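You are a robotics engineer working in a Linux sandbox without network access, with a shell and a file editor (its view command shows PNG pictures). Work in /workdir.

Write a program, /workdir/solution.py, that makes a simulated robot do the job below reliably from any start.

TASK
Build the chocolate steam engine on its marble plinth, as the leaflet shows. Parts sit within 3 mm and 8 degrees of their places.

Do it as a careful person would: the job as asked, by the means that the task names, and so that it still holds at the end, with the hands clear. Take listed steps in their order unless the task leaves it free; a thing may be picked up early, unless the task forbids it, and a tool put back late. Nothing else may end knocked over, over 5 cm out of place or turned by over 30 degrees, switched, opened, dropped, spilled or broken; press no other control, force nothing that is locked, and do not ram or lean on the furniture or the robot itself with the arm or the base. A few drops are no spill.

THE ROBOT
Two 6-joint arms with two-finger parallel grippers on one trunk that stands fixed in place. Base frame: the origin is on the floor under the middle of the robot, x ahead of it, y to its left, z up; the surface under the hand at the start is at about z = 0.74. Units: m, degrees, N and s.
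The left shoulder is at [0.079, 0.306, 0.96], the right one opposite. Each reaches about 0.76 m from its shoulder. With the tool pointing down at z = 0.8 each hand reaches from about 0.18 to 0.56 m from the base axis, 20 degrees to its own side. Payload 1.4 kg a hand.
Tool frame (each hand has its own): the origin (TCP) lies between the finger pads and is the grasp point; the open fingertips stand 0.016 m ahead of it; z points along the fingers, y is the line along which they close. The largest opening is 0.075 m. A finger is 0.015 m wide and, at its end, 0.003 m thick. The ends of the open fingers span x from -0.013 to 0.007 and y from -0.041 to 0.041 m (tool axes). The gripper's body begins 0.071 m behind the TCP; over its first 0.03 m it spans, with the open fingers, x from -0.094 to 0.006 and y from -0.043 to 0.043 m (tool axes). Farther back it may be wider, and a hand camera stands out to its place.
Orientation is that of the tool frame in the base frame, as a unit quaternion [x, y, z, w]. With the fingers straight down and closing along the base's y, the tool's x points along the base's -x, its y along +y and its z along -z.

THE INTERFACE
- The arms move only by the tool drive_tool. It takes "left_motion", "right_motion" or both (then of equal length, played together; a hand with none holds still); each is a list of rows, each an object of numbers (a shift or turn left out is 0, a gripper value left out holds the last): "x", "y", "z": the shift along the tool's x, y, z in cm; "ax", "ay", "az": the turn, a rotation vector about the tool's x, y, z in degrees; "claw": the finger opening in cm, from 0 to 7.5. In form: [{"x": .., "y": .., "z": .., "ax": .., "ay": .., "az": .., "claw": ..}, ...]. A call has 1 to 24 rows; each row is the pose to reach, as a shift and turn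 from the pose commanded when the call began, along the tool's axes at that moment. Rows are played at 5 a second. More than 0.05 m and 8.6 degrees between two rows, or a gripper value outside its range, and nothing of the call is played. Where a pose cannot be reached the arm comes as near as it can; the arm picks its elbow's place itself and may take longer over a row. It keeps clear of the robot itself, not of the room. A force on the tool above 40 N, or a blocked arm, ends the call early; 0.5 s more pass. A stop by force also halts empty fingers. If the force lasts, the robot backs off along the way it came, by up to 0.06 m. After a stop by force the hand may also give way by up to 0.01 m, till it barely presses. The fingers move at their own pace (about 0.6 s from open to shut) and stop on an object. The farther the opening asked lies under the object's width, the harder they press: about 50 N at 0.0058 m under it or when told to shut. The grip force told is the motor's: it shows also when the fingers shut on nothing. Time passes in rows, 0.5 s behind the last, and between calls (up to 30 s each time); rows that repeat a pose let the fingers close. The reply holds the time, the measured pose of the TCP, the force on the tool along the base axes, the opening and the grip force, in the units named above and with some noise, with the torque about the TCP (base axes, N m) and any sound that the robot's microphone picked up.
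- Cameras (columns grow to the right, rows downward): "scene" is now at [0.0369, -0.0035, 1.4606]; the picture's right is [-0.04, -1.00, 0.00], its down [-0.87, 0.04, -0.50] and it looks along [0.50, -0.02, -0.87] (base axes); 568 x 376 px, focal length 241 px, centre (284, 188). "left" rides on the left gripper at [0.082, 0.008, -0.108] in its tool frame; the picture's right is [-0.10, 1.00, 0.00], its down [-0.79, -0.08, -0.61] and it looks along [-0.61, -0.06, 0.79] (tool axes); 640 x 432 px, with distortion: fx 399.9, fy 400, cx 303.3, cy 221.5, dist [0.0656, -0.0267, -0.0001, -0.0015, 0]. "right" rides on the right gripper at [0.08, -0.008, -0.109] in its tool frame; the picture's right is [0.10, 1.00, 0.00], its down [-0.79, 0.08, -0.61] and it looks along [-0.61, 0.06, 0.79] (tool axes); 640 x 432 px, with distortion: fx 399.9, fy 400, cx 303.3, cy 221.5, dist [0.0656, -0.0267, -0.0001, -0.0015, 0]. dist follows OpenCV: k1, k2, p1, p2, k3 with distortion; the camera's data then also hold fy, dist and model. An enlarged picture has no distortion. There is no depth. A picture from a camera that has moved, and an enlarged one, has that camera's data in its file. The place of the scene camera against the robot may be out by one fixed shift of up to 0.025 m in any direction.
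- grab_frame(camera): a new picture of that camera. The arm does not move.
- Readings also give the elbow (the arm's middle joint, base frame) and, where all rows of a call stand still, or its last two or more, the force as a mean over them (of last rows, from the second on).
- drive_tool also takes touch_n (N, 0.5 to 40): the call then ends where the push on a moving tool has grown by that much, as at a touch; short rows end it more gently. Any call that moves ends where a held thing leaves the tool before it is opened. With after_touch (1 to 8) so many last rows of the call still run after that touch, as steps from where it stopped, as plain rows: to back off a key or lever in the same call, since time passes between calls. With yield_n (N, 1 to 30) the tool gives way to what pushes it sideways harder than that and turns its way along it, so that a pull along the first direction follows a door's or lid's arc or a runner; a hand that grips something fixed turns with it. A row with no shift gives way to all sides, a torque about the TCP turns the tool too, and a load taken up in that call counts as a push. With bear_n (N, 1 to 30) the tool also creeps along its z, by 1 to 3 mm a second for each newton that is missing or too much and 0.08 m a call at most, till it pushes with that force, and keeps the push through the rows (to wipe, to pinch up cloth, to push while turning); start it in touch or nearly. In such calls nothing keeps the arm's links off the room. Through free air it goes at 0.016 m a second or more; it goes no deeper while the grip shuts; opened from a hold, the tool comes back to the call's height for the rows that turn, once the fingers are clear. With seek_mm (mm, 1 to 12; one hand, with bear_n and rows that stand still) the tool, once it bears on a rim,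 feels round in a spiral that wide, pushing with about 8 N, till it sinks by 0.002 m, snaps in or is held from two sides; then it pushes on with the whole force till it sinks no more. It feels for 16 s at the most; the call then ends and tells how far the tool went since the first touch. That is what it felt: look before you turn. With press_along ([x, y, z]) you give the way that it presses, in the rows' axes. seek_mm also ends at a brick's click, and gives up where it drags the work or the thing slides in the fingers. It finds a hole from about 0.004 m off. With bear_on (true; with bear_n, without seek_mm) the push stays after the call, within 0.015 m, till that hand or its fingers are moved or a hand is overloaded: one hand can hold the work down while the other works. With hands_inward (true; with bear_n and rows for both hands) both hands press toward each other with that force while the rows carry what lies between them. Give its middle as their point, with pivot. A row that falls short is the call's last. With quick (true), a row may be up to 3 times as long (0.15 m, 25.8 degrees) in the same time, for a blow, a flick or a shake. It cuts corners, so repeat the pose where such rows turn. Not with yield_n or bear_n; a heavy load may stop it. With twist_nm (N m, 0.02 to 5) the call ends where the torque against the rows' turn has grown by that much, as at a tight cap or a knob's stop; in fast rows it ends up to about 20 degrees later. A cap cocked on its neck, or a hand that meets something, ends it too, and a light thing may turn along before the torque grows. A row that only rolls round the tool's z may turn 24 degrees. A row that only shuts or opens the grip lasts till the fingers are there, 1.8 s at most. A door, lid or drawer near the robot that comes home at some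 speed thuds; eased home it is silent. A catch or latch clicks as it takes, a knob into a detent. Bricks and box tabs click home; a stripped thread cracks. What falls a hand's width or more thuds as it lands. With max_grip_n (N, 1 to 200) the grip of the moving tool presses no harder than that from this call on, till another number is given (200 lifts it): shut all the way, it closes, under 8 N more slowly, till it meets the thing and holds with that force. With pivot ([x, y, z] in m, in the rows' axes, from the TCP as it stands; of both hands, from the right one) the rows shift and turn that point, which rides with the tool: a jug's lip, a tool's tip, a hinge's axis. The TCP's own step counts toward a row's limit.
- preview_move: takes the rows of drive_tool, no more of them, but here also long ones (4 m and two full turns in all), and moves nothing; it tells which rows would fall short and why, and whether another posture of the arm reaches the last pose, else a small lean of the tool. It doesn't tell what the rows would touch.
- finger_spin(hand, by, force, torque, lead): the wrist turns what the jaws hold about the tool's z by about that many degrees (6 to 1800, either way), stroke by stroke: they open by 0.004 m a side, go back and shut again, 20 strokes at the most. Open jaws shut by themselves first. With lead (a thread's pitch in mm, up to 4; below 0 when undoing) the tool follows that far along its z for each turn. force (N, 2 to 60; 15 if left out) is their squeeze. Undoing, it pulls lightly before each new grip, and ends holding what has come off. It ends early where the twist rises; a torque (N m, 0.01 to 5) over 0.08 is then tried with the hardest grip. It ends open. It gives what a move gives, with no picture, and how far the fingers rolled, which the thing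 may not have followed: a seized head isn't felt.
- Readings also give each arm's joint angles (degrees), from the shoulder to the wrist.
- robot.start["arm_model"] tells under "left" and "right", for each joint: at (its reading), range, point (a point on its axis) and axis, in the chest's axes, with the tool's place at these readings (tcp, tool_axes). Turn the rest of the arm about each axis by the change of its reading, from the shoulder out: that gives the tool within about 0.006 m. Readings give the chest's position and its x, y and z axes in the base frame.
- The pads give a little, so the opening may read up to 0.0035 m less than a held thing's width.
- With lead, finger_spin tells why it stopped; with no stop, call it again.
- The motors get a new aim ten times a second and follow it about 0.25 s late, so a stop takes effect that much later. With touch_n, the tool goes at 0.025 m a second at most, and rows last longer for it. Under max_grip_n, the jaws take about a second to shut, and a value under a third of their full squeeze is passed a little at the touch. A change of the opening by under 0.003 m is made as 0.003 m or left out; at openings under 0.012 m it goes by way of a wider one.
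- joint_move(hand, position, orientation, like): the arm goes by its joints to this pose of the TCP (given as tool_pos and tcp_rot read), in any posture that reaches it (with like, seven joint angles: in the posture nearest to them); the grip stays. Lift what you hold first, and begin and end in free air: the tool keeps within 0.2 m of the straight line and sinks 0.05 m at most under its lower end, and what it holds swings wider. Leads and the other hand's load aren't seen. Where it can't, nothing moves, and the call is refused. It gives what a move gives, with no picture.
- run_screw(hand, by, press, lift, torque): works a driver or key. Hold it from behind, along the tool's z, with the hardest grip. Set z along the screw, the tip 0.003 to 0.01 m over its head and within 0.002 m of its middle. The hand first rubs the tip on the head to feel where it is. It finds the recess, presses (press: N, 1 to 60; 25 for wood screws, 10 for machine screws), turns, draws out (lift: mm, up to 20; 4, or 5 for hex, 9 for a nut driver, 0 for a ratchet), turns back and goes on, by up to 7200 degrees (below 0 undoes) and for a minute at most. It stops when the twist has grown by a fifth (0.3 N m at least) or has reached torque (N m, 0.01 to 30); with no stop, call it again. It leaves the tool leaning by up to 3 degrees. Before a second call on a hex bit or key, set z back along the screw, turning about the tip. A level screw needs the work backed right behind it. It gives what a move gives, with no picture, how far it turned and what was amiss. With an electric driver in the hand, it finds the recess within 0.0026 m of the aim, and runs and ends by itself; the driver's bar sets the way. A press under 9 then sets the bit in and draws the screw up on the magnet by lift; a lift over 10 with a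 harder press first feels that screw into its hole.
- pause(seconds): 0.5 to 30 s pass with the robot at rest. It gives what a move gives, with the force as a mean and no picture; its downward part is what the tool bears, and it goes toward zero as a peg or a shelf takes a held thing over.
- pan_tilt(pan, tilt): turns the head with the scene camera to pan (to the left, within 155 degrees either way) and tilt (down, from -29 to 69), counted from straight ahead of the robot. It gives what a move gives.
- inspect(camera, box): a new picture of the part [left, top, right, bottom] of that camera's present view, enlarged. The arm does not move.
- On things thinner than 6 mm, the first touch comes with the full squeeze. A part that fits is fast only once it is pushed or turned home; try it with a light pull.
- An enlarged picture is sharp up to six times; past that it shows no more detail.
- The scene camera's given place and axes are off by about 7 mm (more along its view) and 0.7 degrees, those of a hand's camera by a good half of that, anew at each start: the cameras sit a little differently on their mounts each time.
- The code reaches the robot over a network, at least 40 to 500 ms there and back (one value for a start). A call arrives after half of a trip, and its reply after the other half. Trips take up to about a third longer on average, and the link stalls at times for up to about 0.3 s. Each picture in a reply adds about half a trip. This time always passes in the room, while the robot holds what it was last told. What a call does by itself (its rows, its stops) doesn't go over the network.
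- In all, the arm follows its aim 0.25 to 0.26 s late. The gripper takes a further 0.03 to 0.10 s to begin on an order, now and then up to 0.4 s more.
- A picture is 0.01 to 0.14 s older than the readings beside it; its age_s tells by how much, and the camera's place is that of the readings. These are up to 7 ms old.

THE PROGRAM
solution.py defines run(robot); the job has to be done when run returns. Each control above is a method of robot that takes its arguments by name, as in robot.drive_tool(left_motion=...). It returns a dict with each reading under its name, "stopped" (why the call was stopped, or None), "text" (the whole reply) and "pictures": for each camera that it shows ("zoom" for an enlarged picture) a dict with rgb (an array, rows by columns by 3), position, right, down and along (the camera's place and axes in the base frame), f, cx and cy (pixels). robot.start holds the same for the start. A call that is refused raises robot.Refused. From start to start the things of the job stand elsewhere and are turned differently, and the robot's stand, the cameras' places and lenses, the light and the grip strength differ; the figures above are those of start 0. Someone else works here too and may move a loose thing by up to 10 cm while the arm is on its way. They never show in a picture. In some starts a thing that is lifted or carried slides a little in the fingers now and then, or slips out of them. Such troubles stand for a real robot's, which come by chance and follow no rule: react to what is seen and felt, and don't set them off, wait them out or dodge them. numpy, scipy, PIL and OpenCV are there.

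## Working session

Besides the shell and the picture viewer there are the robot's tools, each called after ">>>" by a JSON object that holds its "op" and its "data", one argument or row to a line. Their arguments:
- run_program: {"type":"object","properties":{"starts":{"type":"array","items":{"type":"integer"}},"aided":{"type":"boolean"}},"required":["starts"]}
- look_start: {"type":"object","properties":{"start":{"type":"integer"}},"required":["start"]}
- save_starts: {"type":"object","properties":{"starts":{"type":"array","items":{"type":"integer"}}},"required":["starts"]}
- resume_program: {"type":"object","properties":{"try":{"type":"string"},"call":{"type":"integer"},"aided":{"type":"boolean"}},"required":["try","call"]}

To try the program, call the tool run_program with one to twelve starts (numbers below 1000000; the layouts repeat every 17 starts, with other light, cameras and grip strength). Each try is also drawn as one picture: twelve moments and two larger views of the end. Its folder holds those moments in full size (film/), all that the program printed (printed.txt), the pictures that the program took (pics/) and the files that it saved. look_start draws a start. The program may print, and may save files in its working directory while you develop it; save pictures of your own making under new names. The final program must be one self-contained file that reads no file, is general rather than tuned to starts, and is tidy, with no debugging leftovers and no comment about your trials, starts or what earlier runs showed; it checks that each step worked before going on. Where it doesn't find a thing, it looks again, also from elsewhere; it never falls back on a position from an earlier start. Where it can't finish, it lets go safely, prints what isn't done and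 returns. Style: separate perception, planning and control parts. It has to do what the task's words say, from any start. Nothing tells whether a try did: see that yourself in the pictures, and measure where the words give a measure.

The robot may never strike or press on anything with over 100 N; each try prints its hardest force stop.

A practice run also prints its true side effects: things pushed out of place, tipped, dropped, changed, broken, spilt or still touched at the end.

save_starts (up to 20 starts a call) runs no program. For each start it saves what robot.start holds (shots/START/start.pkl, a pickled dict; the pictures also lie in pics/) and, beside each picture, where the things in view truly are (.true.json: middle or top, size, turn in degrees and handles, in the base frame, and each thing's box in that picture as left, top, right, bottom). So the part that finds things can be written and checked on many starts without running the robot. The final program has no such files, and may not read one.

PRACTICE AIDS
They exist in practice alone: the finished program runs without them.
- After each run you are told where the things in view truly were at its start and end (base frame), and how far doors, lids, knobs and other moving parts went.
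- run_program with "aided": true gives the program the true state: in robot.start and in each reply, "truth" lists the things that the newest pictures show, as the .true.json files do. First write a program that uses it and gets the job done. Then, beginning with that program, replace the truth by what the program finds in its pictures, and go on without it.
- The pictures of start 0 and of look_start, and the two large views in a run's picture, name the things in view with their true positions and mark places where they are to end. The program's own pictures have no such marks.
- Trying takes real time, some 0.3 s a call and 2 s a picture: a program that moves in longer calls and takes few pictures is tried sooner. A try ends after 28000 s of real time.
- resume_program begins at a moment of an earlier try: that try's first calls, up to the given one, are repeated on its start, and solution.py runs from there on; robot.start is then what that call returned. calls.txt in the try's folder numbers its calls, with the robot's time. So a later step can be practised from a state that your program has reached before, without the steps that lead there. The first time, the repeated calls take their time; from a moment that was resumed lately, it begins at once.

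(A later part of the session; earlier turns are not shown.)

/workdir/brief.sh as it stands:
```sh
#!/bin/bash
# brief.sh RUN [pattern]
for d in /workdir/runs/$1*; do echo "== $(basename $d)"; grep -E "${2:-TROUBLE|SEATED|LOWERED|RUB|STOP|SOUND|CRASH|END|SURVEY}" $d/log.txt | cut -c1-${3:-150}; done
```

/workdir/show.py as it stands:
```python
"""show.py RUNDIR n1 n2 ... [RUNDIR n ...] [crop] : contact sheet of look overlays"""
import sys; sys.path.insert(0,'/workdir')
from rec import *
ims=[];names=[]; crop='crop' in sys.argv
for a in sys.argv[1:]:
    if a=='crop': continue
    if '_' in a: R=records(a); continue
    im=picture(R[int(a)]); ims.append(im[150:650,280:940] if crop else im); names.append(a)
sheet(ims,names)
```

View /workdir/start0/pics/000_scene.png

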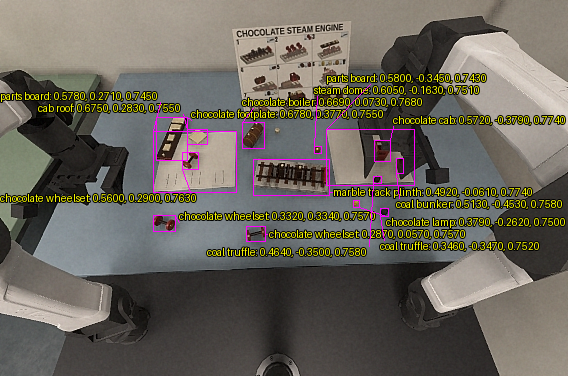

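```bash
cd /workdir && ./brief.sh 014 'TROUBLE|SEATED|LOWERED|RUB|STOP|SOUND|CRASH|END|SURVEY' 130; sed -n 95,125p src/52_fitting.py
```

```text
== 014_start1
[  17] SURVEY1 missing []
[  79] RUB went [0.3 -0.4 -0.4] F=[0. 0. 3.]
[  83] LOWERED True [-1.2 -0.3 3.] 0.4
[  88] SEATED True wheelset [-0.3 -0.3 1.5] 0.8
[ 119] RUB went [0.3 0. -1.2] F=[0. -1. 4.]
[ 123] LOWERED True [-0.9 0.1 2.2] 0.3
[ 128] SEATED True wheelset [-0.4 0. 1.2] 0.3
[ 158] RUB went [0.2 -0.3 -0.4] F=[0. -0. 5.]
[ 159] RUB went [0.5 0.2 -0.1] F=[1. -0. 4.]
[ 160] RUB went [-0.3 -0.2 -0.1] F=[0. -0. 5.]
[ 164] LOWERED True [-0.7 0.2 3.9] 0.7
[ 169] SEATED True wheelset [0.3 0. 1.3] 0.5
[ 201] LOWERED True [0.9 1. -0.2] 0.4
[ 206] SEATED True footplate [0.3 0.9 0.3] 0.4
[ 245] RUB went [1. -3.2 -0.1] F=[-1. 2. -0.]
[ 249] LOWERED False [3.3 -5.2 3.1] 1.3
[ 259] RUB went [1.2 -3. -0.4] F=[-3. 5. 1.]
[ 263] LOWERED False [1.4 -4.4 2.9] 0.7
[ 272] RUB went [1.3 -2.3 -0.1] F=[1. -0. 1.]
[ 273] RUB went [0.4 -0.2 0.4] F=[1. -3. -1.]
[ 274] RUB went [-0. -0.2 0.] F=[1. -2. 0.]
[ 278] LOWERED False [1.4 -6. 4.2] 1.1
[ 279] TROUBLE the boiler doesn't go into its place
[ 296] LOWERED True [0.4 -2.2 1.1] 0.7
[ 335] LOWERED True [0.4 0.3 0.6] 0.4
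[ 340] SEATED True boiler [0.3 0.5 0.7] 0.2
[ 371] LOWERED True [0.4 -0.4 0.6] 0.3
[ 376] SEATED True bunker [-0.1 -0.4 0.7] 0.4
[ 410] LOWERED True [0.5 -0.7 0.6] 0.3
[ 415] SEATED True cab [0.3 -0.4 0.5] 0.4
[ 459] RUB went [-0.3 0.7 -2.3] F=[0. 2. 0.]
[ 463] LOWERED True [-1.3 0.9 2.6] 0.6
[ 468] SEATED True lamp [-0. -0. 0.] 0.0
[ 483] TROUBLE the funnel has moved
[ 493] SURVEY93 missing []
[ 531] LOWERED False [0.5 0.3 -1.1] 7.3
[ 545] LOWERED True [0.8 0.1 -0.1] 1.5
[ 550] SEATED True funnel [0.5 -0.2 -0.1] 0.2
[ 588] LOWERED True [-0.4 -0. 0.] 1.1
[ 593] SEATED True steam dome [-0. -0.2 0.4] 0.3
[ 627] LOWERED True [0.6 0.3 3.4] 0.3
[ 632] SEATED True sand dome [0.2 0.2 0.5] 0.4
[ 668] LOWERED True [1.1 -0.7 -0.2] 2.0
[ 673] SEATED True truffle [-1.1 0.8 -0.3] 3.9
[ 706] LOWERED True [-0.3 1.6 -1.6] 0.5
[ 711] SEATED True truffle [-2.1 0.8 -0.3] 0.7
[ 747] RUB went [0.6 0.4 -0.3] F=[0. 0. 4.]
[ 751] LOWERED True [0.7 -0.1 2.] 2.2
[ 756] SEATED True roof [0.5 -0.4 1.3] 2.4
[ 758] END open [] cpu 108
== 014_start14
[  17] SURVEY1 missing []
[  79] RUB went [0.8 1.3 0.] F=[0. -1. 3.]
[  80] RUB went [0.1 0.1 -0.1] F=[1. -2. 3.]
[  81] RUB went [0.7 -0. 0.4] F=[4. -3. 1.]
[  85] LOWERED True [-0.9 0.7 4.6] 1.1
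[  90] SEATED True wheelset [0.2 1.1 1.7] 0.4
[ 129] RUB went [0.1 -0.1 0.2] F=[-5. 1. 4.]
[ 130] RUB went [-0.6 1.1 -1.] F=[-3. 1. 6.]
[ 131] RUB went [-0.2 0.1 -0.5] F=[-5. 1. 7.]
[ 135] LOWERED False [1. 5.4 14.7] 2.7
[ 162] LOWERED True [-0.4 -0.3 1.2] 0.2
[ 167] SEATED True wheelset [0.4 -0.7 0.8] 0.2
[ 206] RUB went [0.5 0.7 0.2] F=[0. -0. 3.]
[ 210] LOWERED True [-0.4 -0.9 3.3] 0.4
[ 215] SEATED True wheelset [0.3 -0.2 1.7] 1.4
[ 246] RUB went [0.2 0.1 0.2] F=[0. -0. 2.]
[ 247] RUB went [1.6 0.6 -7.1] F=[1. -1. -1.]
[ 251] LOWERED True [-0.7 1. 0.5] 0.6
[ 256] SEATED True footplate [0. 0.7 0.2] 0.5
[ 297] LOWERED True [-0.2 -0.5 0.9] 0.3
[ 302] SEATED True boiler [-0.2 0.1 0.6] 0.4
[ 351] LOWERED True [-0.6 0.5 3.1] 0.2
[ 356] SEATED True bunker [-0.5 0.5 0.5] 0.5
[ 398] LOWERED True [0.4 -0.4 1.4] 0.4
[ 403] SEATED True cab [0.7 -0.5 -0.4] 0.2
[ 439] LOWERED True [-0.5 -1. -1.] 0.2
[ 485] LOWERED True [0.7 0.8 0.2] 0.2
[ 490] SEATED True lamp [-0. 0.1 0.] 0.0
[ 527] LOWERED True [0. 1.1 -0.5] 0.1
[ 532] SEATED True funnel [0.1 0.3 0.2] 0.2
[ 569] LOWERED True [0.1 -0.8 -0.3] 1.7
[ 574] SEATED True steam dome [0.3 -0.4 -0.] 2.1
[ 621] LOWERED True [-0.1 0. 1.2] 5.4
[ 626] SEATED True sand dome [0.3 -0.3 0.1] 1.4
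[ 667] RUB went [1.7 -0.5 -7.2] F=[1. 0. 1.]
[ 671] LOWERED True [2.7 0.9 -2.5] 0.5
[ 676] SEATED True truffle [-2. -0. -1.3] 0.3
[ 700] TROUBLE there is no way to take the truffle to its place
[ 711] SURVEY134 missing []
[ 740] TROUBLE the truffle has moved
[ 750] SURVEY141 missing []
[ 817] LOWERED False [-3.6 0.1 1.4] 1.2
[ 830] LOWERED True [0.8 -0.3 -0.2] 3.4
[ 835] SEATED True truffle [1.1 0. 0.1] 4.9
[ 891] RUB went [0.7 -0.4 -0.9] F=[2. -2. 1.]
[ 895] LOWERED True [0.9 2.8 2.1] 3.3
[ 900] SEATED True roof [0.6 -0.4 1.9] 2.5
[ 901] END open [] cpu 101
== 014_start2
[  17] SURVEY1 missing []
[  80] RUB went [0.1 0.1 -0.2] F=[-0. 1. 3.]
[  84] LOWERED True [-0.5 -0.2 3.3] 0.5
[  89] SEATED True wheelset [-0.6 -0.5 1.5] 0.5
[ 133] RUB went [-1.1 1. -4.6] F=[1. -2. 0.]
[ 137] LOWERED True [1.8 -0.5 3.5] 0.4
[ 142] SEATED True wheelset [0.3 -0.5 1.4] 0.3
[ 190] RUB went [-0.4 -0.4 -0.2] F=[1. -1. 3.]
[ 194] LOWERED True [1.5 0.2 2.9] 0.5
[ 199] SEATED True wheelset [0.6 -0.9 1.1] 0.8
[ 233] LOWERED True [-1. -0.1 0.9] 0.5
[ 238] SEATED True footplate [0.5 -0.7 0.6] 0.2
[ 269] LOWERED True [0.1 -0.3 0.9] 0.3
[ 274] SEATED True boiler [-0.2 -0.5 1.] 0.5
[ 299] TROUBLE the fingers have not closed squarely on the bunker
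[ 310] SURVEY58 missing []
[ 359] RUB went [0.7 0.1 -0.] F=[-2. -4. 0.]
[ 360] RUB went [0.1 0.6 0.4] F=[-1. -1. 1.]
[ 361] RUB went [-0.2 -0.9 -1.9] F=[-1. -2. 1.]
[ 365] LOWERED True [1. -1.1 2.8] 3.9
[ 370] SEATED True bunker [0.3 -0.3 0.4] 0.8
[ 406] LOWERED True [-0.7 -0.4 -0.1] 0.4
[ 411] SEATED True cab [-0.3 -0.4 0.2] 0.3
[ 447] LOWERED True [0.4 -0.6 2.7] 0.0
[ 452] SEATED True lamp [0. 0.3 0.2] 0.1
[ 484] LOWERED True [0.4 -1. 1.7] 0.1
[ 489] SEATED True funnel [-0.1 0. -0.1] 0.2
[ 520] RUB went [-0. 0.5 -2.6] F=[-0. -1. 0.]
[ 524] LOWERED True [1.2 -0. 0.2] 0.7
[ 529] SEATED True steam dome [-0. -0.4 0.2] 0.6
[ 570] LOWERED True [-1.8 -0.7 0.1] 1.3
[ 575] SEATED True sand dome [0.4 0.1 -0.1] 0.5
[ 575] TROUBLE there is no way to take the truffle to its place
[ 585] SURVEY111 missing []
[ 589] TROUBLE there is no way to take the truffle to its place
[ 590] END open ['truffle', 'truffle', 'roof'] cpu 70
        return float(np.minimum(2 * self.match(0.5 * MM)[2][clear], 1).mean()), int(clear.sum())


class Fit:
    """Moves the free bodies or camera, against their priors, till the measured bodies' edges lie on the view's.

    The priors are the poses and spreads that the free bodies have; guesses may give other poses to begin from.
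    """

    def __init__(self, view, bodies, measured, free, guesses=(), reaches=(6 * MM, 2.5 * MM, 1.2 * MM)):
        self.priors = {b: (b.pose, np.linalg.inv(b.spread)) for b in free}
        self.slots = {b: slice(6 * i, 6 * i + 6) for i, b in enumerate(free)}
        self.swells = np.zeros(len(measured))
        self.firmness = np.array([body.shape.radius / SIZE_DOUBT for body in measured]) ** 2
        for body, guess in guesses:
            body.pose = guess
        for reach in reaches:
            self.edges = {b: Edges(view, b, bodies, reach, swell) for b, swell in zip(measured, self.swells)}
            for width in np.geomspace(reach / 2, reach / 4, 4):
                self._step(width)

    def _step(self, width):
        poses = 6 * len(self.slots)
        H, g = np.diag(np.r_[np.zeros(poses), self.firmness]), np.r_[np.zeros(poses), self.firmness * self.swells]
        for body, (mean, information) in self.priors.items():
            H[self.slots[body], self.slots[body]] = information
            g[self.slots[body]] = information @ pose_step(inv(mean) @ body.pose)
        for k, edges in enumerate(self.edges.values(), poses):
            if len(edges.points):
                miss, *blocks = edges.linearise(width)
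                J = np.zeros((len(miss), len(g)))
```

```bash
cd /workdir && cat dimfit.py dev.py; sed -n 1,75p runs/014_start1/log.txt | cut -c1-170
```

```text
from old.dev0 import *
import models0 as m0, json
def coarse(view,body,bodies,R,turns=(0,)):
    s=max(1,R//30); im=cv2.resize(view.smooth,None,fx=1/s,fy=1/s,interpolation=cv2.INTER_AREA)
    gx,gy=cv2.Sobel(im,-1,1,0)/4,cv2.Sobel(im,-1,0,1)/4; r=R//s
    resp=[]
    for a in np.arange(8)*np.pi/8:
        g=np.linalg.norm(gx*np.cos(a)+gy*np.sin(a),axis=-1); h=np.linalg.norm(-gx*np.sin(a)+gy*np.cos(a),axis=-1); g=np.maximum(g-h,0)
        resp.append(np.pad(cv2.GaussianBlur((g/(g+15)).astype(np.float32),(0,0),1.2),r+2))
    T0=body.pose.copy(); best=(-1,)
    c=apply(T0,body.shape.centre); ray=unit(c-view.camera.pose[:3,3])
    for t in turns:
        body.pose=shift(c)@pose(rot(ray*t*DEG))@shift(-c)@T0
        e=Edges(view,body,[body],1,200); k=e.materials[:,0]!=e.materials[:,1]
        b=np.round(np.arctan2(e.normals[:,1],e.normals[:,0])/np.pi*8).astype(int)%8; px=np.round(e.pixels/s).astype(int)
        S=sum(resp[bb][y+2:y+2*r+3,x+2:x+2*r+3] for bb,(x,y) in zip(b[k],px[k]))/k.sum()
        y,x=np.unravel_index(S.argmax(),S.shape)
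        if S.max()>best[0]: best=(S.max(),np.array([x-r,y-r])*s,body.pose)
    u=view.project(c); Rr=turn_between(ray,view.rays(u+best[1])); e=view.camera.pose[:3,3]
    body.pose=shift(e)@pose(Rr)@shift(-e)@best[2]
def setup(name,L,kinds=None):
    shape=m0.make(name); items=[]; fing=m0.make('finger')
    for p in L:
        if not isinstance(p['tag'],tuple) or p['tag'][0] not in (kinds or ('zoom',)) or m0.NAMES[name] not in p['tag'][1]['name']: continue
        t=p['tag'][1]; R=rot(Z*t['yaw']*DEG)
        if name!='wheelset' and t['tilt']>15: continue
        p=undist(p); cam=Body(ortho3(cam_of(p))); v=View(p,cam); v.id=p['id']; v.p=p
        b=Body(pose(R,np.array(t['centre'])-R@shape.centre),shape)
        bodies=[b]+([Body(cam.pose@inv(m0.mount(p['cam'])),fing)] if p['cam']!='scene' else [])
        try: coarse(v,b,bodies,int(v.f*(.13 if p['cam']!='scene' else .05)),(-6,-3,0,3,6) if shape.radius>.025 else (0,))
        except Exception as ex: print('skip',p['id'],ex); continue
        b.spread=spread_of(.01,4*DEG); b.s0=b.spread; fit([v],bodies,[b],[b],(16,10,6,3)); b.prior=b.pose.copy()
        items.append((v,b,bodies))
    return items
def bundle(name,items,fixed=(),reaches=(10,6,6,4,3,3),sd=1.0,build=None):
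    keys=[k for k in m0.P[name] if k not in fixed]; p0=np.array([m0.P[name][k] for k in keys],float)
    build=build or (lambda it,**kw:m0.make(name,**kw))
    for reach in reaches:
        H=np.eye(len(keys))/sd**2; g=H@(np.array([m0.P[name][k] for k in keys])-p0); back=[]; cache={}
        for it in items:
            v,b,bodies=it; key=getattr(v,'gap',0)
            if key not in cache:
                s=build(it); cache[key]=s,np.stack([(build(it,**{k:m0.P[name][k]+.01}).edge_ends-s.edge_ends)/.01 for k in keys],-1)
            b.shape,D=cache[key]
            b.spread=b.s0; fit([v],bodies,[b],[b],(reach,))
            e=Edges(v,b,bodies,reach+1)
            if len(e.points)<10: continue
            miss,w,_,J=e.linearise(max(1,reach/3)); dp=D[e.edge,0]*e.share[...,None]+D[e.edge,1]*(1-e.share[...,None]); K=np.einsum('ni,nik->nk',J[:,:3],dp)
            A=J.T@(w[:,None]*J)+np.linalg.inv(b.s0); B=J.T@(w[:,None]*K); a=J.T@(w*miss)
            H+=K.T@(w[:,None]*K)-B.T@np.linalg.solve(A,B); g+=K.T@(w*miss)-B.T@np.linalg.solve(A,a)
        st=np.linalg.solve(H,-g)
        for k,s in zip(keys,st): m0.P[name][k]=float(m0.P[name][k]+s)
    sdv=np.sqrt(np.diag(np.linalg.inv(H)))
    print(name,len(items),' '.join(f'{k}={m0.P[name][k]:.2f}'+('?' if s>.3 else '') for k,s in zip(keys,sdv)))
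    out=[]
    for it in items:
        v,b,bodies=it; b.shape=build(it); b.spread=b.s0; e=fit([v],bodies,[b],[b],(3,)); s=e[0].support(); v.q=s[0]/max(s[1],1); v.e=e
    print('   quality',np.round([it[0].q for it in items],2))
def save(name):
    d=json.load(open('dims.json')) if os.path.exists('dims.json') else {}; d[name]=m0.P[name]; json.dump(d,open('dims.json','w'))
def alldata(): return sum((load(f) for f in sorted(glob.glob('runs/00[78]_*/log.pkl')) if '008_start13' not in f),[])+[p for p in load('runs/008_start13/log.pkl') if p['cam']!='left']
from lib import *
import pickle,glob,os,time,json
np.set_printoptions(precision=2,suppress=True,linewidth=200)
def load(path):
    L=pickle.load(open(path,'rb'))
    for i,p in enumerate(L): p['rgb']=cv2.imdecode(p.pop('jpg'),1); p['id']=(path.split('/')[-2],i)
    return L
def sheet(out,ims,cols,size=None,labels=None):
    ims=[im if size is None else cv2.resize(im,size,interpolation=cv2.INTER_AREA) for im in ims]
    h=max(i.shape[0] for i in ims);w=max(i.shape[1] for i in ims);rows=(len(ims)+cols-1)//cols
    M=np.zeros((rows*h,cols*w,3),np.uint8)
    for k,i in enumerate(ims):
        y,x=k//cols*h,k%cols*w; M[y:y+i.shape[0],x:x+i.shape[1]]=i
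        if labels: cv2.putText(M,str(labels[k]),(x+3,y+14),0,0.45,(255,255,0),1,cv2.LINE_AA)
    cv2.imwrite(out,M[...,::-1])
def bright(im,g=0.7): return (255*(np.clip(im,0,255)/255.)**g).astype(np.uint8)
def cam_of(p): return camera_pose(np.array(p['position']),p['right'],p['along'])
def undist(p):
    if 'dist' not in p: return p
    K=np.array([[p['f'],0,p['cx']-.5],[0,p['fy'],p['cy']-.5],[0,0,1]]); K2=K.copy(); K2[1,1]=p['f']
    q=dict(p); q['rgb']=cv2.undistort(p['rgb'],K,np.array(p['dist']),None,K2); del q['dist']; return q
def draw(view,edges,g=.7,r=1):
    im=bright(view.smooth,g)
    for e in edges:
        if not len(e.points): continue
        loc,miss,w=e.match(.5*MM)
        for u,k in zip(view.pixels(loc),w): cv2.circle(im,tuple(int(round(c*8)) for c in u),int(8*r),(0,255,0) if k>.2 else (255,0,255),-1,cv2.LINE_AA,3)
    return im
NAMES={'marble track plinth':'plinth','chocolate wheelset':'wheelset','chocolate footplate':'footplate','chocolate boiler':'boiler','chocolate funnel':'funnel','chocolate lamp':'lamp','chocolate cab':'cab','cab roof':'roof','coal bunker':'bunker','coal truffle':'truffle','parts board':'board'}
def tname(t): return NAMES.get(t['name'],t['name'])
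def ypt(T): return np.arctan2(T[1,0],T[0,0])/DEG, np.arccos(np.clip(T[2,2],-1,1))/DEG
[   3] mount True [-0.3 3. -4.1 -0.4 -0. -0.1]
[   6] mount True [-2.8 -0.7 0.5 -0.5 -0.1 0.1]
[   7] travel l q=[80 -10 112 70 0 0] miss [-0.8 1. -0.5] 0.4
[   8] travel r q=[-80 -10 112 70 0 0] miss [1. -1.7 -1.5] 0.5
[  17] SURVEY1 missing []
[  18] travel l q=[-30 20 96 64 0 1] miss [0.3 0.9 1.6] 0.3
[  21] look2 d=12.6mm 1.4deg sup 0.89  
[  22] travel l q=[-33 -3 125 43 1 103] miss [1. -0.4 -1.8] 0.3
[  25] look3 d=1.3mm 0.3deg sup 0.89  
[  27] travel l q=[-34 -3 126 43 4 -107] miss [1.7 0.8 1.5] 0.2
[  30] look4 d=1.4mm 0.5deg sup 0.91  
[  31] travel l q=[80 -10 112 70 0 0] miss [0.7 -1. -3.9] 0.1
[  33] travel r q=[63 44 60 67 -12 -53] miss [-1.3 -2.5 -2.1] 0.2
[  36] look5 d=10.0mm 3.8deg sup 0.88  
[  38] travel r q=[54 33 79 53 0 104] miss [-0. 0.4 -0.3] 0.2
[  41] look6 d=2.1mm 0.7deg sup 0.93  
[  43] travel r q=[56 16 113 22 -1 -104] miss [0.1 0.5 -0.3] 0.4
[  46] look7 d=2.6mm 0.4deg sup 0.89  
[  46] PLAN wheelset (376,229,759) 7^ yaw153 -> l cost 0.4 w51 seat2 (410,121,787) 0v yaw179 from (374,230,763) 7v yaw153 0s
[  48] travel r q=[-80 -10 112 70 0 0] miss [-1.6 0.5 -0.9] 0.1
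[  49] travel l q=[-15 24 116 32 -2 11] miss [1.1 -0.2 1.2] 0.4
[  52] look8 d=1.9mm 0.3deg sup 0.91  
[  52] identified wheelset [-1.3 2.8 1.2] 0.7
[  53] line miss [0.6 -0.3 1.3] 0.4 F=[0. 1. 0.]
[  56] look9 d=0.3mm 0.2deg sup 0.94  
[  57] line miss [-1. 0.7 -0.3] 0.1 F=[-1. 1. 1.]
[  59] settle True n=2 to [-0. 0.3 0.5] 0.1
[  62] look10 d=0.9mm 0.1deg sup 0.93  
[  64] CLOSE gap 50.5 F 7.0 moved [-0.2 0.2 -0.6]
[  65] line miss [-0.1 -0.1 0.6] 0.1 F=[1. -0. -1.]
[  68] look11 d=0.3mm 0.1deg sup 0.92  held 0.91/461 [0.1 0.3 0.6 -0. -0.1 -0.4]
[  68] PLAN wheelset in hand -> l cost 0.0 w52 seat1 (346,122,786) 0v yaw179 0s
[  69] travel l q=[-30 30 101 48 0 -30] miss [0.9 -0.6 -0.6] 0.2
[  72] look12 d=1.3mm 0.4deg sup 0.87  held 0.78/346 [0.1 0. 0.2 0.3 -1.3 -0.1]
[  73] line miss [-1.4 0.2 1.2] 0.2 F=[-0. 0. -0.]
[  74] settle True n=1 to [-0.1 0.2 1.3] 0.2
[  77] look13 d=0.5mm 0.1deg sup 0.87  held 0.76/341 [0.2 -0. 0. -0.2 -1.9 0.1]
[  78] line miss [1. -0.5 -3.] 0.3 F=[-2. 0. 2.]
[  79] RUB went [0.3 -0.4 -0.4] F=[0. 0. 3.]
[  83] look14 d=0.2mm 0.1deg sup 0.85  held 0.80/273 [0.4 -0.1 -0.7 -0.2 -4. 0.2]
[  83] LOWERED True [-1.2 -0.3 3.] 0.4
[  85] line miss [0.3 0. -0.6] 0.1 F=[-0. 0. -1.]
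[  88] look15 d=0.4mm 0.2deg sup 0.87  
[  88] SEATED True wheelset [-0.3 -0.3 1.5] 0.8
[  88] PLAN wheelset (294,244,759) 11^ yaw130 -> l cost 0.1 w51 seat2 (410,121,787) 0v yaw179 from (292,246,762) 11v yaw130 0s
[  89] travel l q=[-15 7 139 25 -8 34] miss [1.7 0.5 1.] 0.1
[  92] look16 d=0.9mm 0.3deg sup 0.89  
[  92] identified wheelset [-1.2 1.4 0.4] 3.1
[  93] line miss [0.3 -0.2 -0.3] 0.2 F=[1. 0. 1.]
[  96] look17 d=0.7mm 0.0deg sup 0.89  
[  97] line miss [-0.6 0.7 -0.7] 0.4 F=[-1. 1. 1.]
[ 100] look18 d=1.0mm 0.1deg sup 0.90  
[ 101] settle True n=1 to [-0.9 -0.3 -1.2] 0.2
[ 103] CLOSE gap 50.5 F 6.4 moved [0.1 0.1 -0.2]
[ 104] line miss [0.1 0. -0.8] 0.2 F=[-1. -0. 0.]
[ 107] look19 d=0.9mm 0.2deg sup 0.94  held 0.88/456 [0.2 0.2 0.3 -0.2 0.1 -0.6]
[ 107] PLAN wheelset in hand -> l cost 0.0 w52 seat2 (411,121,788) 0v yaw178 0s
[ 108] travel l q=[-26 42 81 56 -1 -25] miss [-1.7 1. 1.9] 0.3
[ 111] look20 d=0.8mm 0.2deg sup 0.90  held 0.85/400 [-0.1 0. 0.1 0.1 1.7 -0.1]
[ 112] line miss [0.8 -0.2 -0.] 0.4 F=[0. 1. 0.]
[ 114] settle True n=2 to [-0.2 -0. 0.] 0.0
[ 117] look21 d=0.6mm 0.1deg sup 0.90  held 0.80/360 [-0.5 0. -0. -0.1 4.6 0.1]
[ 118] line miss [0.6 -0.5 -3.1] 0.2 F=[-1. -0. 1.]
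[ 119] RUB went [0.3 0. -1.2] F=[0. -1. 4.]
[ 123] look22 d=0.6mm 0.2deg sup 0.90  held 0.82/278 [0.2 -0.1 -0.9 -0.4 -2.1 -0.1]
[ 123] LOWERED True [-0.9 0.1 2.2] 0.3
[ 125] line miss [-0.1 -0.2 -0.8] 0.2 F=[-0. 1. -1.]
[ 128] look23 d=0.6mm 0.1deg sup 0.93  
[ 128] SEATED True wheelset [-0.4 0. 1.2] 0.3
[ 128] PLAN wheelset (334,350,757) 1^ yaw12 -> l cost 0.0 w51 seat0 (298,123,787) 0v yaw179 from (333,350,761) 1v yaw-168 0s
[ 129] travel l q=[9 23 120 37 1 -5] miss [0.4 0.4 0.5] 0.2
[ 132] look24 d=1.8mm 0.2deg sup 0.90  
[ 132] identified wheelset [-1.1 1.3 1.] 0.3
[ 133] line miss [0.6 0.6 0.5] 0.1 F=[0. -0. -0.]
[ 136] look25 d=0.8mm 0.1deg sup 0.92  
```

```bash
cd /workdir && awk -F'[][]' '$2+0>=206 && $2+0<=340' runs/014_start1/log.txt | cut -c1-150
```

```text
[ 206] look39 d=0.5mm 0.1deg sup 0.94  
[ 206] SEATED True footplate [0.3 0.9 0.3] 0.4
[ 206] PLAN boiler (758,366,740) 1^ yaw57 -> l cost 9.2 w42 table (288,-320,774) 50v yaw136 from (750,361,774) 54v yaw-107 8s
[ 207] travel l q=[0 67 53 8 26 -48] miss [2.2 -1.6 0.1] 0.1
[ 210] look40 d=2.6mm 0.3deg sup 0.69  
[ 210] identified boiler [-2.2 0.1 0.3] 0.6
[ 211] line miss [-0.8 0.4 -3.1] 0.3 F=[-2. 0. 1.]
[ 212] settle True n=1 to [-0.7 0.6 -1.7] 0.3
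[ 215] look41 d=0.4mm 0.1deg sup 0.62  
[ 216] line miss [-0.5 0.5 -0.5] 0.1 F=[-3. -0. 0.]
[ 219] look42 d=0.1mm 0.0deg sup 0.69  
[ 221] CLOSE gap 41.6 F 21.2 moved [0.5 0.3 1.1]
[ 222] line miss [4.6 1.3 9.5] 1.7 F=[-1. -0. -2.]
[ 225] look43 d=0.2mm 0.0deg sup 0.00 NO FIT held 0.78/330 [-0.6 -1.7 -0.5 -7.1 0.2 1.2]
[ 225] PLAN boiler in hand -> l cost 5.6 w42 table (289,-319,773) 53v yaw138 2s
[ 227] travel l q=[-66 69 50 7 -12 -18] miss [-1.5 -2.5 10.8] 1.5
[ 230] look44 d=3.5mm 0.3deg sup 0.89  held 0.81/339 [-0. 0. -0.1 -0.1 -0.2 0.1]
[ 231] line miss [-4.3 -1.3 2.6] 0.8 F=[-0. -1. -0.]
[ 234] settle False n=3 to [-0.8 -1.4 2.7] 0.3
[ 237] look45 d=0.8mm 0.1deg sup 0.88  held 0.78/339 [-0. 0. -0. 0.5 -0.3 0.2]
[ 240] settle False n=3 to [-0.7 0.5 -1.9] 0.2
[ 243] look46 d=0.4mm 0.1deg sup 0.84  held 0.79/335 [0.1 0. 0.1 0.1 0.3 -0.]
[ 244] line miss [-1.5 1.1 -3.] 0.5 F=[-0. 0. 0.]
[ 245] RUB went [1. -3.2 -0.1] F=[-1. 2. -0.]
[ 249] look47 d=0.5mm 0.1deg sup 0.88  held 0.81/294 [-0.3 -0.2 0.1 0.4 1.8 0.7]
[ 249] LOWERED False [3.3 -5.2 3.1] 1.3
[ 250] line miss [-0.6 -1.5 4.1] 0.3 F=[1. -3. -2.]
[ 251] line miss [-0.5 -1. 2.6] 0.5 F=[0. -2. -2.]
[ 254] settle False n=3 to [-0.7 0.8 -0.6] 0.5
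[ 257] look48 d=0.5mm 0.1deg sup 0.90  held 0.84/299 [-0. 0. 0.1 0. -0.1 -0.]
[ 258] line miss [-0.1 0.9 -3.] 0.4 F=[-0. 2. 1.]
[ 259] RUB went [1.2 -3. -0.4] F=[-3. 5. 1.]
[ 263] look49 d=0.7mm 0.1deg sup 0.88  held 0.87/304 [-0.5 0.1 -0.2 -0.4 1.4 0.5]
[ 263] LOWERED False [1.4 -4.4 2.9] 0.7
[ 264] line miss [0.8 -1.9 5.1] 0.4 F=[-1. -2. -1.]
[ 267] settle True n=3 to [0.4 -0.5 0.6] 0.1
[ 270] look50 d=0.3mm 0.0deg sup 0.91  held 0.89/306 [0. 0. 0. 0.1 0. -0.]
[ 271] line miss [-0.1 2.1 -3.4] 0.5 F=[0. 0. -0.]
[ 272] RUB went [1.3 -2.3 -0.1] F=[1. -0. 1.]
[ 273] RUB went [0.4 -0.2 0.4] F=[1. -3. -1.]
[ 274] RUB went [-0. -0.2 0.] F=[1. -2. 0.]
[ 278] look51 d=0.2mm 0.0deg sup 0.90  held 0.90/266 [-0.1 0. 0.1 0.3 1.6 0.7]
[ 278] LOWERED False [1.4 -6. 4.2] 1.1
[ 279] line miss [-0.2 -1.2 2.4] 0.5 F=[-0. -1. -2.]
[ 279] TROUBLE the boiler doesn't go into its place
[ 280] line miss [0.6 -0.8 0.8] 0.0 F=[0. -2. -1.]
[ 280] PLAN boiler in hand -> l cost 5.8 w42 table (461,-39,773) 56v yaw-156 2s
[ 281] travel l q=[-45 39 113 -26 22 -43] miss [2.9 1.1 4.1] 0.8
[ 284] look52 d=3.4mm 0.3deg sup 0.93  held 0.94/263 [0.2 0.1 0. -0.2 0.2 -0.]
[ 285] line miss [1.9 0.2 5.8] 0.7 F=[-2. 2. 2.]
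[ 288] settle False n=3 to [0.6 0.8 1.1] 0.3
[ 291] look53 d=1.0mm 0.2deg sup 0.84 plin:0.47/58 held 0.84/260 [-0.1 -0.2 -0.1 0.4 -0.2 0.1]
[ 292] line miss [0.1 1.6 -1.3] 0.5 F=[-1. 0. 0.]
[ 296] look54 d=0.6mm 0.1deg sup 0.80 plin:0.48/59 held 0.83/262 [-0. -0.1 0. 0.1 0.1 0.1]
[ 296] LOWERED True [0.4 -2.2 1.1] 0.7
[ 298] line miss [-3. 4.4 -7.] 1.9 F=[0. -0. -1.]
[ 301] look55 d=2.1mm 0.2deg sup 0.70 boil:0.13/218 
[ 301] PLAN boiler (470,-43,740) 0^ yaw0 -> l cost 0.5 w42 seat4 (319,124,834) 15v yaw179 from (467,-43,763) 15v yaw180 0s
[ 302] travel l q=[-41 67 38 62 9 -41] miss [-2.6 1.3 -5.] 0.9
[ 305] look56 d=2.5mm 0.4deg sup 0.58 plin:0.48/137 boar:0.33/215 truf:0.18/82 
[ 305] identified boiler [-0.4 -2.5 0.6] 1.0
[ 306] line miss [-0.7 1.3 -1.4] 0.4 F=[-2. 2. -1.]
[ 309] look57 d=1.6mm 0.3deg sup 0.47 plin:0.53/58 boar:0.14/309 truf:0.26/46 
[ 310] line miss [-0.3 0.4 -1.4] 0.4 F=[-1. -0. -0.]
[ 311] settle True n=1 to [-0.5 0.8 -0.9] 0.1
[ 314] look58 d=0.9mm 0.0deg sup 0.44 plin:0.26/34 boar:0.02/212 
[ 316] CLOSE gap 40.5 F 22.0 moved [2.4 1.9 2.9]
[ 317] line miss [-1.2 1. -1.5] 0.3 F=[-1. 1. -1.]
[ 320] look59 d=3.5mm 0.4deg sup 0.63 cab:0.27/43 bunk:0.43/85 truf:0.14/34 held 0.84/271 [-2. -0.1 -4. 0.4 -0.4 -0.3]
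[ 320] PLAN boiler in hand -> l cost 1.1 w42 seat4 (318,124,830) 15v yaw179 0s
[ 321] travel l q=[-36 11 118 37 8 -35] miss [0.9 -1.4 2.] 0.7
[ 324] look60 d=1.6mm 0.3deg sup 0.97  held 0.80/271 [-0.3 -0. 0.3 0. -0.1 0.]
[ 325] line miss [2.5 -0.4 1.1] 0.8 F=[-1. 1. -1.]
[ 327] settle True n=2 to [0.1 -0. -0.8] 0.2
[ 330] look61 d=0.7mm 0.2deg sup 0.97  held 0.82/266 [-0.1 -0. 0.2 0. 0. -0.]
[ 331] line miss [-0. -0.2 -1.2] 0.3 F=[-1. -0. 2.]
[ 335] look62 d=0.3mm 0.1deg sup 0.97  held 0.84/272 [-0.1 -0. 0.1 -0. -0.2 0.1]
[ 335] LOWERED True [0.4 0.3 0.6] 0.4
[ 337] line miss [-0.8 0.6 -1.6] 0.5 F=[0. 0. 0.]
[ 340] look63 d=0.1mm 0.1deg sup 0.95  
[ 340] SEATED True boiler [0.3 0.5 0.7] 0.2
[ 340] PLAN bunker (402,-161,745) 7^ yaw114 -> l cost 1.3 w53 seat5 (432,121,831) 30v yaw179 from (398,-158,765) 34v yaw110 0s
```

```bash
cd /workdir && python3 show.py 014_start1 54 55 56 57
```

```text
(no output)
```

View /workdir/tmp/a.png

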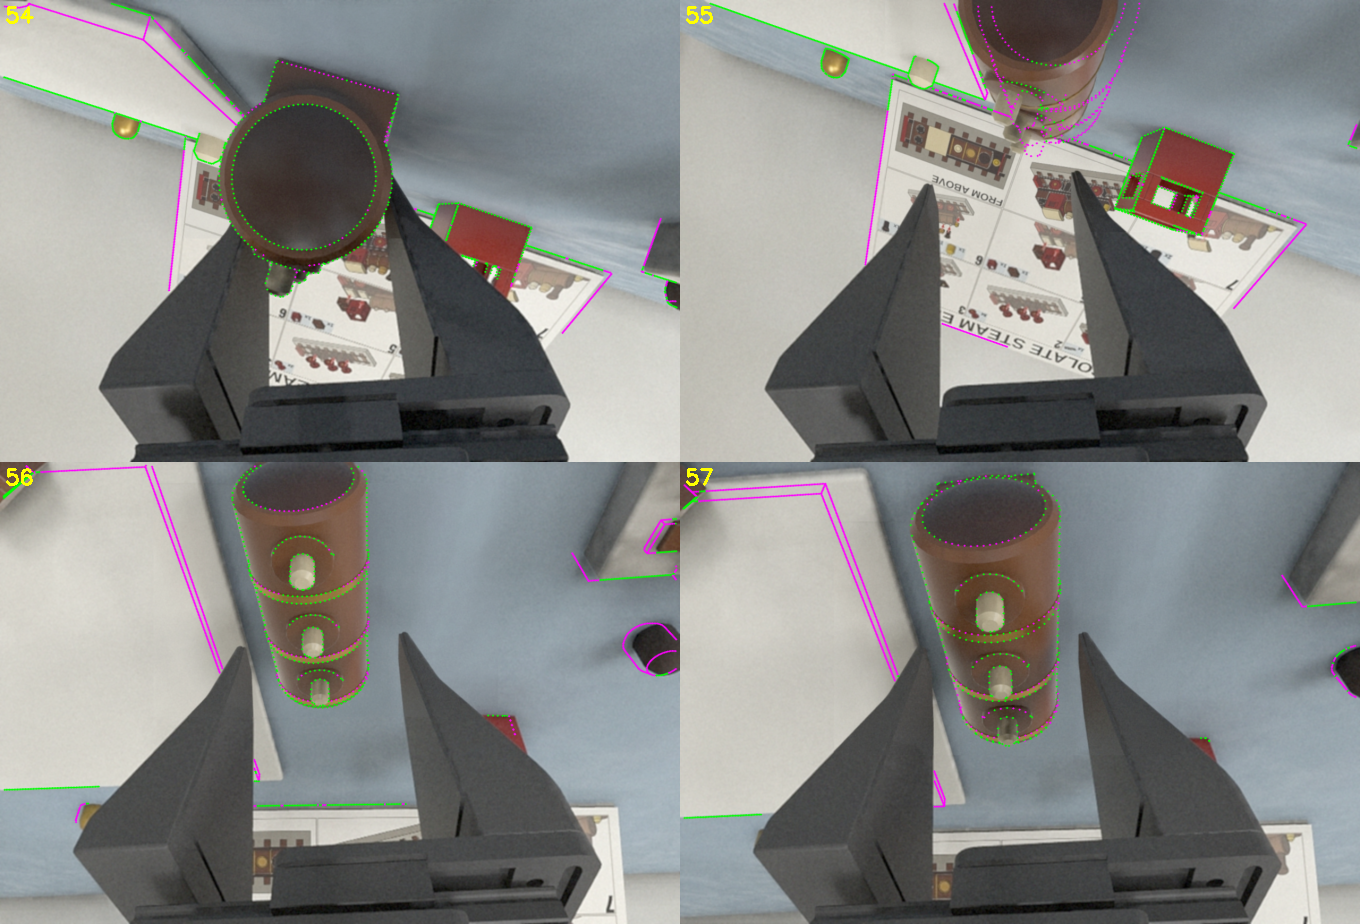

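```bash
cd /workdir && awk -F'[][]' '$2+0>=468 && $2+0<=535' runs/014_start1/log.txt | cut -c1-150 | grep -v "line miss"; echo; awk -F'[][]' '$2+0>=274 && $2+0<=312' runs/014_start2/log.txt | cut -c1-150; echo;  awk -F'[][]' '$2+0>=676 && $2+0<=760' runs/014_start14/log.txt | cut -c1-150| grep -v "line miss"
```

```text
[ 468] look89 d=0.7mm 0.2deg sup 0.84 foot:0.46/90 
[ 468] SEATED True lamp [-0. -0. 0.] 0.0
[ 468] PLAN funnel (654,-426,739) 4^ yaw1 -> r cost 1.8 w26 seat8 (291,124,889) 45v yaw-122 from (655,-427,769) 41v yaw150 0s
[ 470] travel r q=[-10 57 65 19 -10 12] miss [-1. -2.9 1.3] 0.1
[ 473] look90 d=1.8mm 0.2deg sup 0.92  
[ 473] identified funnel [-1.3 0.9 -0.1] 4.4
[ 475] settle True n=1 to [0.3 0.2 -1.5] 0.1
[ 478] look91 d=0.2mm 0.0deg sup 0.85  
[ 480] settle True n=1 to [0.3 -0.9 -0.7] 0.4
[ 483] look92 d=0.0mm 0.0deg sup 0.00 NO FIT 
[ 483] TROUBLE the funnel has moved
[ 485] travel r q=[-80 -10 112 70 0 0] miss [-2.8 0.4 -1.5] 0.4
[ 493] SURVEY93 missing []
[ 493] PLAN funnel (654,-424,740) 0^ yaw-3 -> r cost 2.0 w26 seat8 (291,124,889) 45v yaw-122 from (653,-423,769) 45v yaw162 0s
[ 494] travel r q=[-12 52 77 6 -3 2] miss [0. -2.2 -2.4] 0.4
[ 497] look94 d=1.1mm 0.4deg sup 0.94  
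[ 497] identified funnel [0.6 -0.3 0.3] 0.5
[ 501] look95 d=1.1mm 0.2deg sup 0.89  
[ 505] settle False n=3 to [0.8 -0.8 1.2] 0.2
[ 508] look96 d=0.8mm 0.2deg sup 0.56  
[ 510] CLOSE gap 24.9 F 11.4 moved [-1.4 0.2 -0.2]
[ 514] look97 d=1.8mm 0.1deg sup 0.00 NO FIT held 0.91/220 [0.7 -0.1 0.3 0.3 -1. 0.7]
[ 514] PLAN funnel in hand -> r cost 0.9 w26 seat8 (291,124,888) 43v yaw-121 0s
[ 516] travel r q=[60 19 102 16 1 -1] miss [1.9 0.6 4.7] 0.6
[ 519] look98 d=1.4mm 0.3deg sup 0.93  held 0.82/225 [0.1 -0. -0.1 0.5 0.2 0.6]
[ 523] settle False n=3 to [-0.3 -1. -0.8] 0.4
[ 526] look99 d=0.5mm 0.2deg sup 0.93  held 0.80/229 [0.1 -0. -0.2 0.2 -0.1 0.4]
[ 531] look100 d=0.3mm 0.0deg sup 0.85 bunk:0.52/26 held 0.82/269 [0.4 -0. 1.6 0.5 7.8 0.]
[ 531] LOWERED False [0.5 0.3 -1.1] 7.3
[ 533] settle True n=1 to [-0.2 0.3 -0.6] 0.2

[ 274] look53 d=1.4mm 0.2deg sup 0.93  
[ 274] SEATED True boiler [-0.2 -0.5 1.] 0.5
[ 274] PLAN bunker (758,-145,743) 7^ yaw62 -> r cost 10.6 w32 seat5 (453,182,838) 60v yaw-179 from (733,-135,773) 55v yaw156 1s
[ 276] travel l q=[80 -10 112 70 0 0] miss [-0.8 0.2 0.9] 0.3
[ 278] travel r q=[18 68 51 8 -20 23] miss [0.1 -1. -0.7] 0.1
[ 281] look54 d=3.6mm 0.5deg sup 0.85  
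[ 281] identified bunker [6.9 0.3 -0.5] 4.9
[ 281] PLAN bunker (765,-145,742) 6^ yaw58 -> r cost 12.7 w32 seat5 (454,182,839) 57v yaw-178 from (740,-132,771) 57v yaw123 1s
[ 282] travel r q=[19 69 52 7 -27 44] miss [0.8 0.3 0.5] 0.1
[ 285] look55 d=0.7mm 0.0deg sup 0.82  
[ 285] identified bunker [2.3 -1.6 -0.2] 1.2
[ 286] line miss [0.1 0.1 -1.3] 0.3 F=[-3. -1. 2.]
[ 289] look56 d=1.1mm 0.0deg sup 0.86  
[ 290] line miss [-0.7 0.6 -1.7] 0.2 F=[0. 0. 0.]
[ 291] settle True n=1 to [0.2 -0.5 0.4] 0.1
[ 294] look57 d=0.9mm 0.1deg sup 0.87  
[ 296] settle True n=2 to [-0.1 0.2 -0.3] 0.2
[ 298] CLOSE gap 2.1 F 32.3 moved [-1.7 1.9 -1.2]
[ 299] TROUBLE the fingers have not closed squarely on the bunker
[ 300] line miss [-0.7 -0.1 1.] 0.3 F=[2. 0. -1.]
[ 302] travel r q=[-80 -10 112 70 0 0] miss [-0.8 -0.9 1.4] 0.3
[ 310] SURVEY58 missing []
[ 310] PLAN bunker (774,-118,740) 0^ yaw64 -> r cost 12.8 w32 seat5 (454,182,840) 51v yaw-178 from (745,-109,767) 57v yaw126 1s
[ 312] travel r q=[18 70 52 3 -19 43] miss [-0.5 -2.1 -1.3] 0.3

[ 676] look128 d=0.3mm 0.2deg sup 0.94  
[ 676] SEATED True truffle [-2. -0. -1.3] 0.3
[ 676] PLAN truffle (439,-186,747) 8^ yaw-20 -> r cost 6.4 w20 seat11 (511,56,852) 46v yaw-150 from (435,-190,774) 37v yaw-123 1s
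[ 678] travel l q=[80 -10 112 70 0 0] miss [-0.2 -0.4 1.3] 0.8
[ 679] travel r q=[10 19 128 6 25 -37] miss [-1.4 -1.5 0.] 0.4
[ 682] look129 d=2.3mm 0.5deg sup 0.85 plin:0.55/100 
[ 682] identified truffle [1.2 0.6 -1.6] 13.1
[ 683] travel r q=[5 18 141 -17 33 -29] miss [0.6 -2. -0.5] 0.3
[ 686] look130 d=0.6mm 0.7deg sup 0.84  
[ 686] identified truffle [0.5 -1.2 -0.5] 8.5
[ 686] PLAN truffle (443,-183,745) 14^ yaw-31 -> r cost 6.5 w20 seat11 (513,54,857) 46v yaw-135 from (435,-180,771) 42v yaw108 1s
[ 687] travel r q=[33 28 115 31 -40 97] miss [5.4 -0. 1.1] 0.2
[ 690] look131 d=1.1mm 0.6deg sup 0.97  
[ 690] identified truffle [1. -1.6 -0.3] 18.0
[ 691] travel r q=[38 42 96 55 -53 106] miss [0.8 -0.5 -0.6] 0.3
[ 694] look132 d=0.9mm 0.2deg sup 0.97  
[ 694] identified truffle [-0.8 0. 0.3] 7.7
[ 694] PLAN truffle (444,-190,746) 17^ yaw-26 -> l cost 5.8 w20 seat11 (518,62,860) 14v yaw105 from (437,-183,773) 28v yaw-172 1s
[ 695] travel r q=[-80 -10 112 70 0 0] miss [-0.6 -0.4 1.9] 0.5
[ 697] travel l q=[-51 63 48 45 9 -54] miss [1.4 2.4 2.9] 0.1
[ 700] look133 d=2.0mm 0.4deg sup 0.96  
[ 700] identified truffle [-0.2 1.1 -0.6] 12.8
[ 700] TROUBLE there is no way to take the truffle to its place
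[ 703] travel l q=[80 -10 112 70 0 0] miss [-0.5 -0.4 3.7] 0.4
[ 711] SURVEY134 missing []
[ 711] PLAN truffle (440,-183,746) 11^ yaw-4 -> r cost 6.6 w20 seat11 (513,54,857) 46v yaw-135 from (436,-191,772) 42v yaw-70 1s
[ 713] travel r q=[4 31 109 39 43 -99] miss [-2. 1.3 -3.9] 0.6
[ 716] look135 d=2.0mm 0.7deg sup 0.81 foot:0.37/81 roof:0.36/44 
[ 716] identified truffle [3.5 -0.4 -1.2] 14.2
[ 717] travel r q=[-1 39 99 51 52 -96] miss [0.2 -0.9 -0.] 0.3
[ 720] look136 d=0.6mm 0.4deg sup 0.77 foot:0.38/77 roof:0.30/68 
[ 720] identified truffle [-0.9 -0.6 0.2] 9.1
[ 720] PLAN truffle (440,-181,745) 15^ yaw-12 -> r cost 5.6 w20 seat11 (513,54,852) 45v yaw-136 from (438,-180,773) 30v yaw105 0s
[ 722] travel r q=[27 36 95 55 -28 104] miss [-1.6 -0.4 -2.2] 0.5
[ 725] look137 d=0.6mm 0.6deg sup 0.97  
[ 725] identified truffle [0.7 -1.9 -0.3] 15.3
[ 726] travel r q=[34 43 90 62 -42 109] miss [1.4 -0.1 1.3] 0.3
[ 729] look138 d=0.5mm 0.2deg sup 0.97  
[ 729] identified truffle [0.2 -1.4 -0.2] 7.4
[ 733] look139 d=0.3mm 0.0deg sup 0.96  
[ 737] settle True n=3 to [0. -0.5 0.6] 0.0
[ 740] look140 d=0.0mm 0.0deg sup 0.00 NO FIT 
[ 740] TROUBLE the truffle has moved
[ 742] travel r q=[-80 -10 112 70 0 0] miss [-1.2 0.8 -1.7] 0.6
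[ 750] SURVEY141 missing []
[ 750] PLAN truffle (440,-183,747) 11^ yaw-2 -> r cost 6.3 w20 seat11 (513,54,852) 45v yaw-136 from (436,-190,773) 41v yaw-69 2s
[ 752] travel r q=[4 31 109 41 42 -99] miss [-0.2 -0.8 -1.3] 0.3
[ 755] look142 d=1.9mm 0.5deg sup 0.83 foot:0.48/81 roof:0.52/32 
[ 755] identified truffle [3.2 -1.1 -1.6] 14.7
[ 756] travel r q=[-1 39 99 50 52 -95] miss [1.1 -0.2 0.4] 0.3
[ 759] look143 d=0.9mm 0.4deg sup 0.79 foot:0.33/85 
[ 759] identified truffle [-0.9 -0.5 0.3] 9.7
[ 759] PLAN truffle (439,-181,745) 16^ yaw-11 -> r cost 5.3 w20 seat11 (513,54,853) 45v yaw-137 from (438,-180,773) 29v yaw106 0s
```

```bash
cd /workdir && python3 show.py 014_start1 91 92 014_start2 55 57 014_start14 129 131 136 139 140
```

```text
(no output)
```

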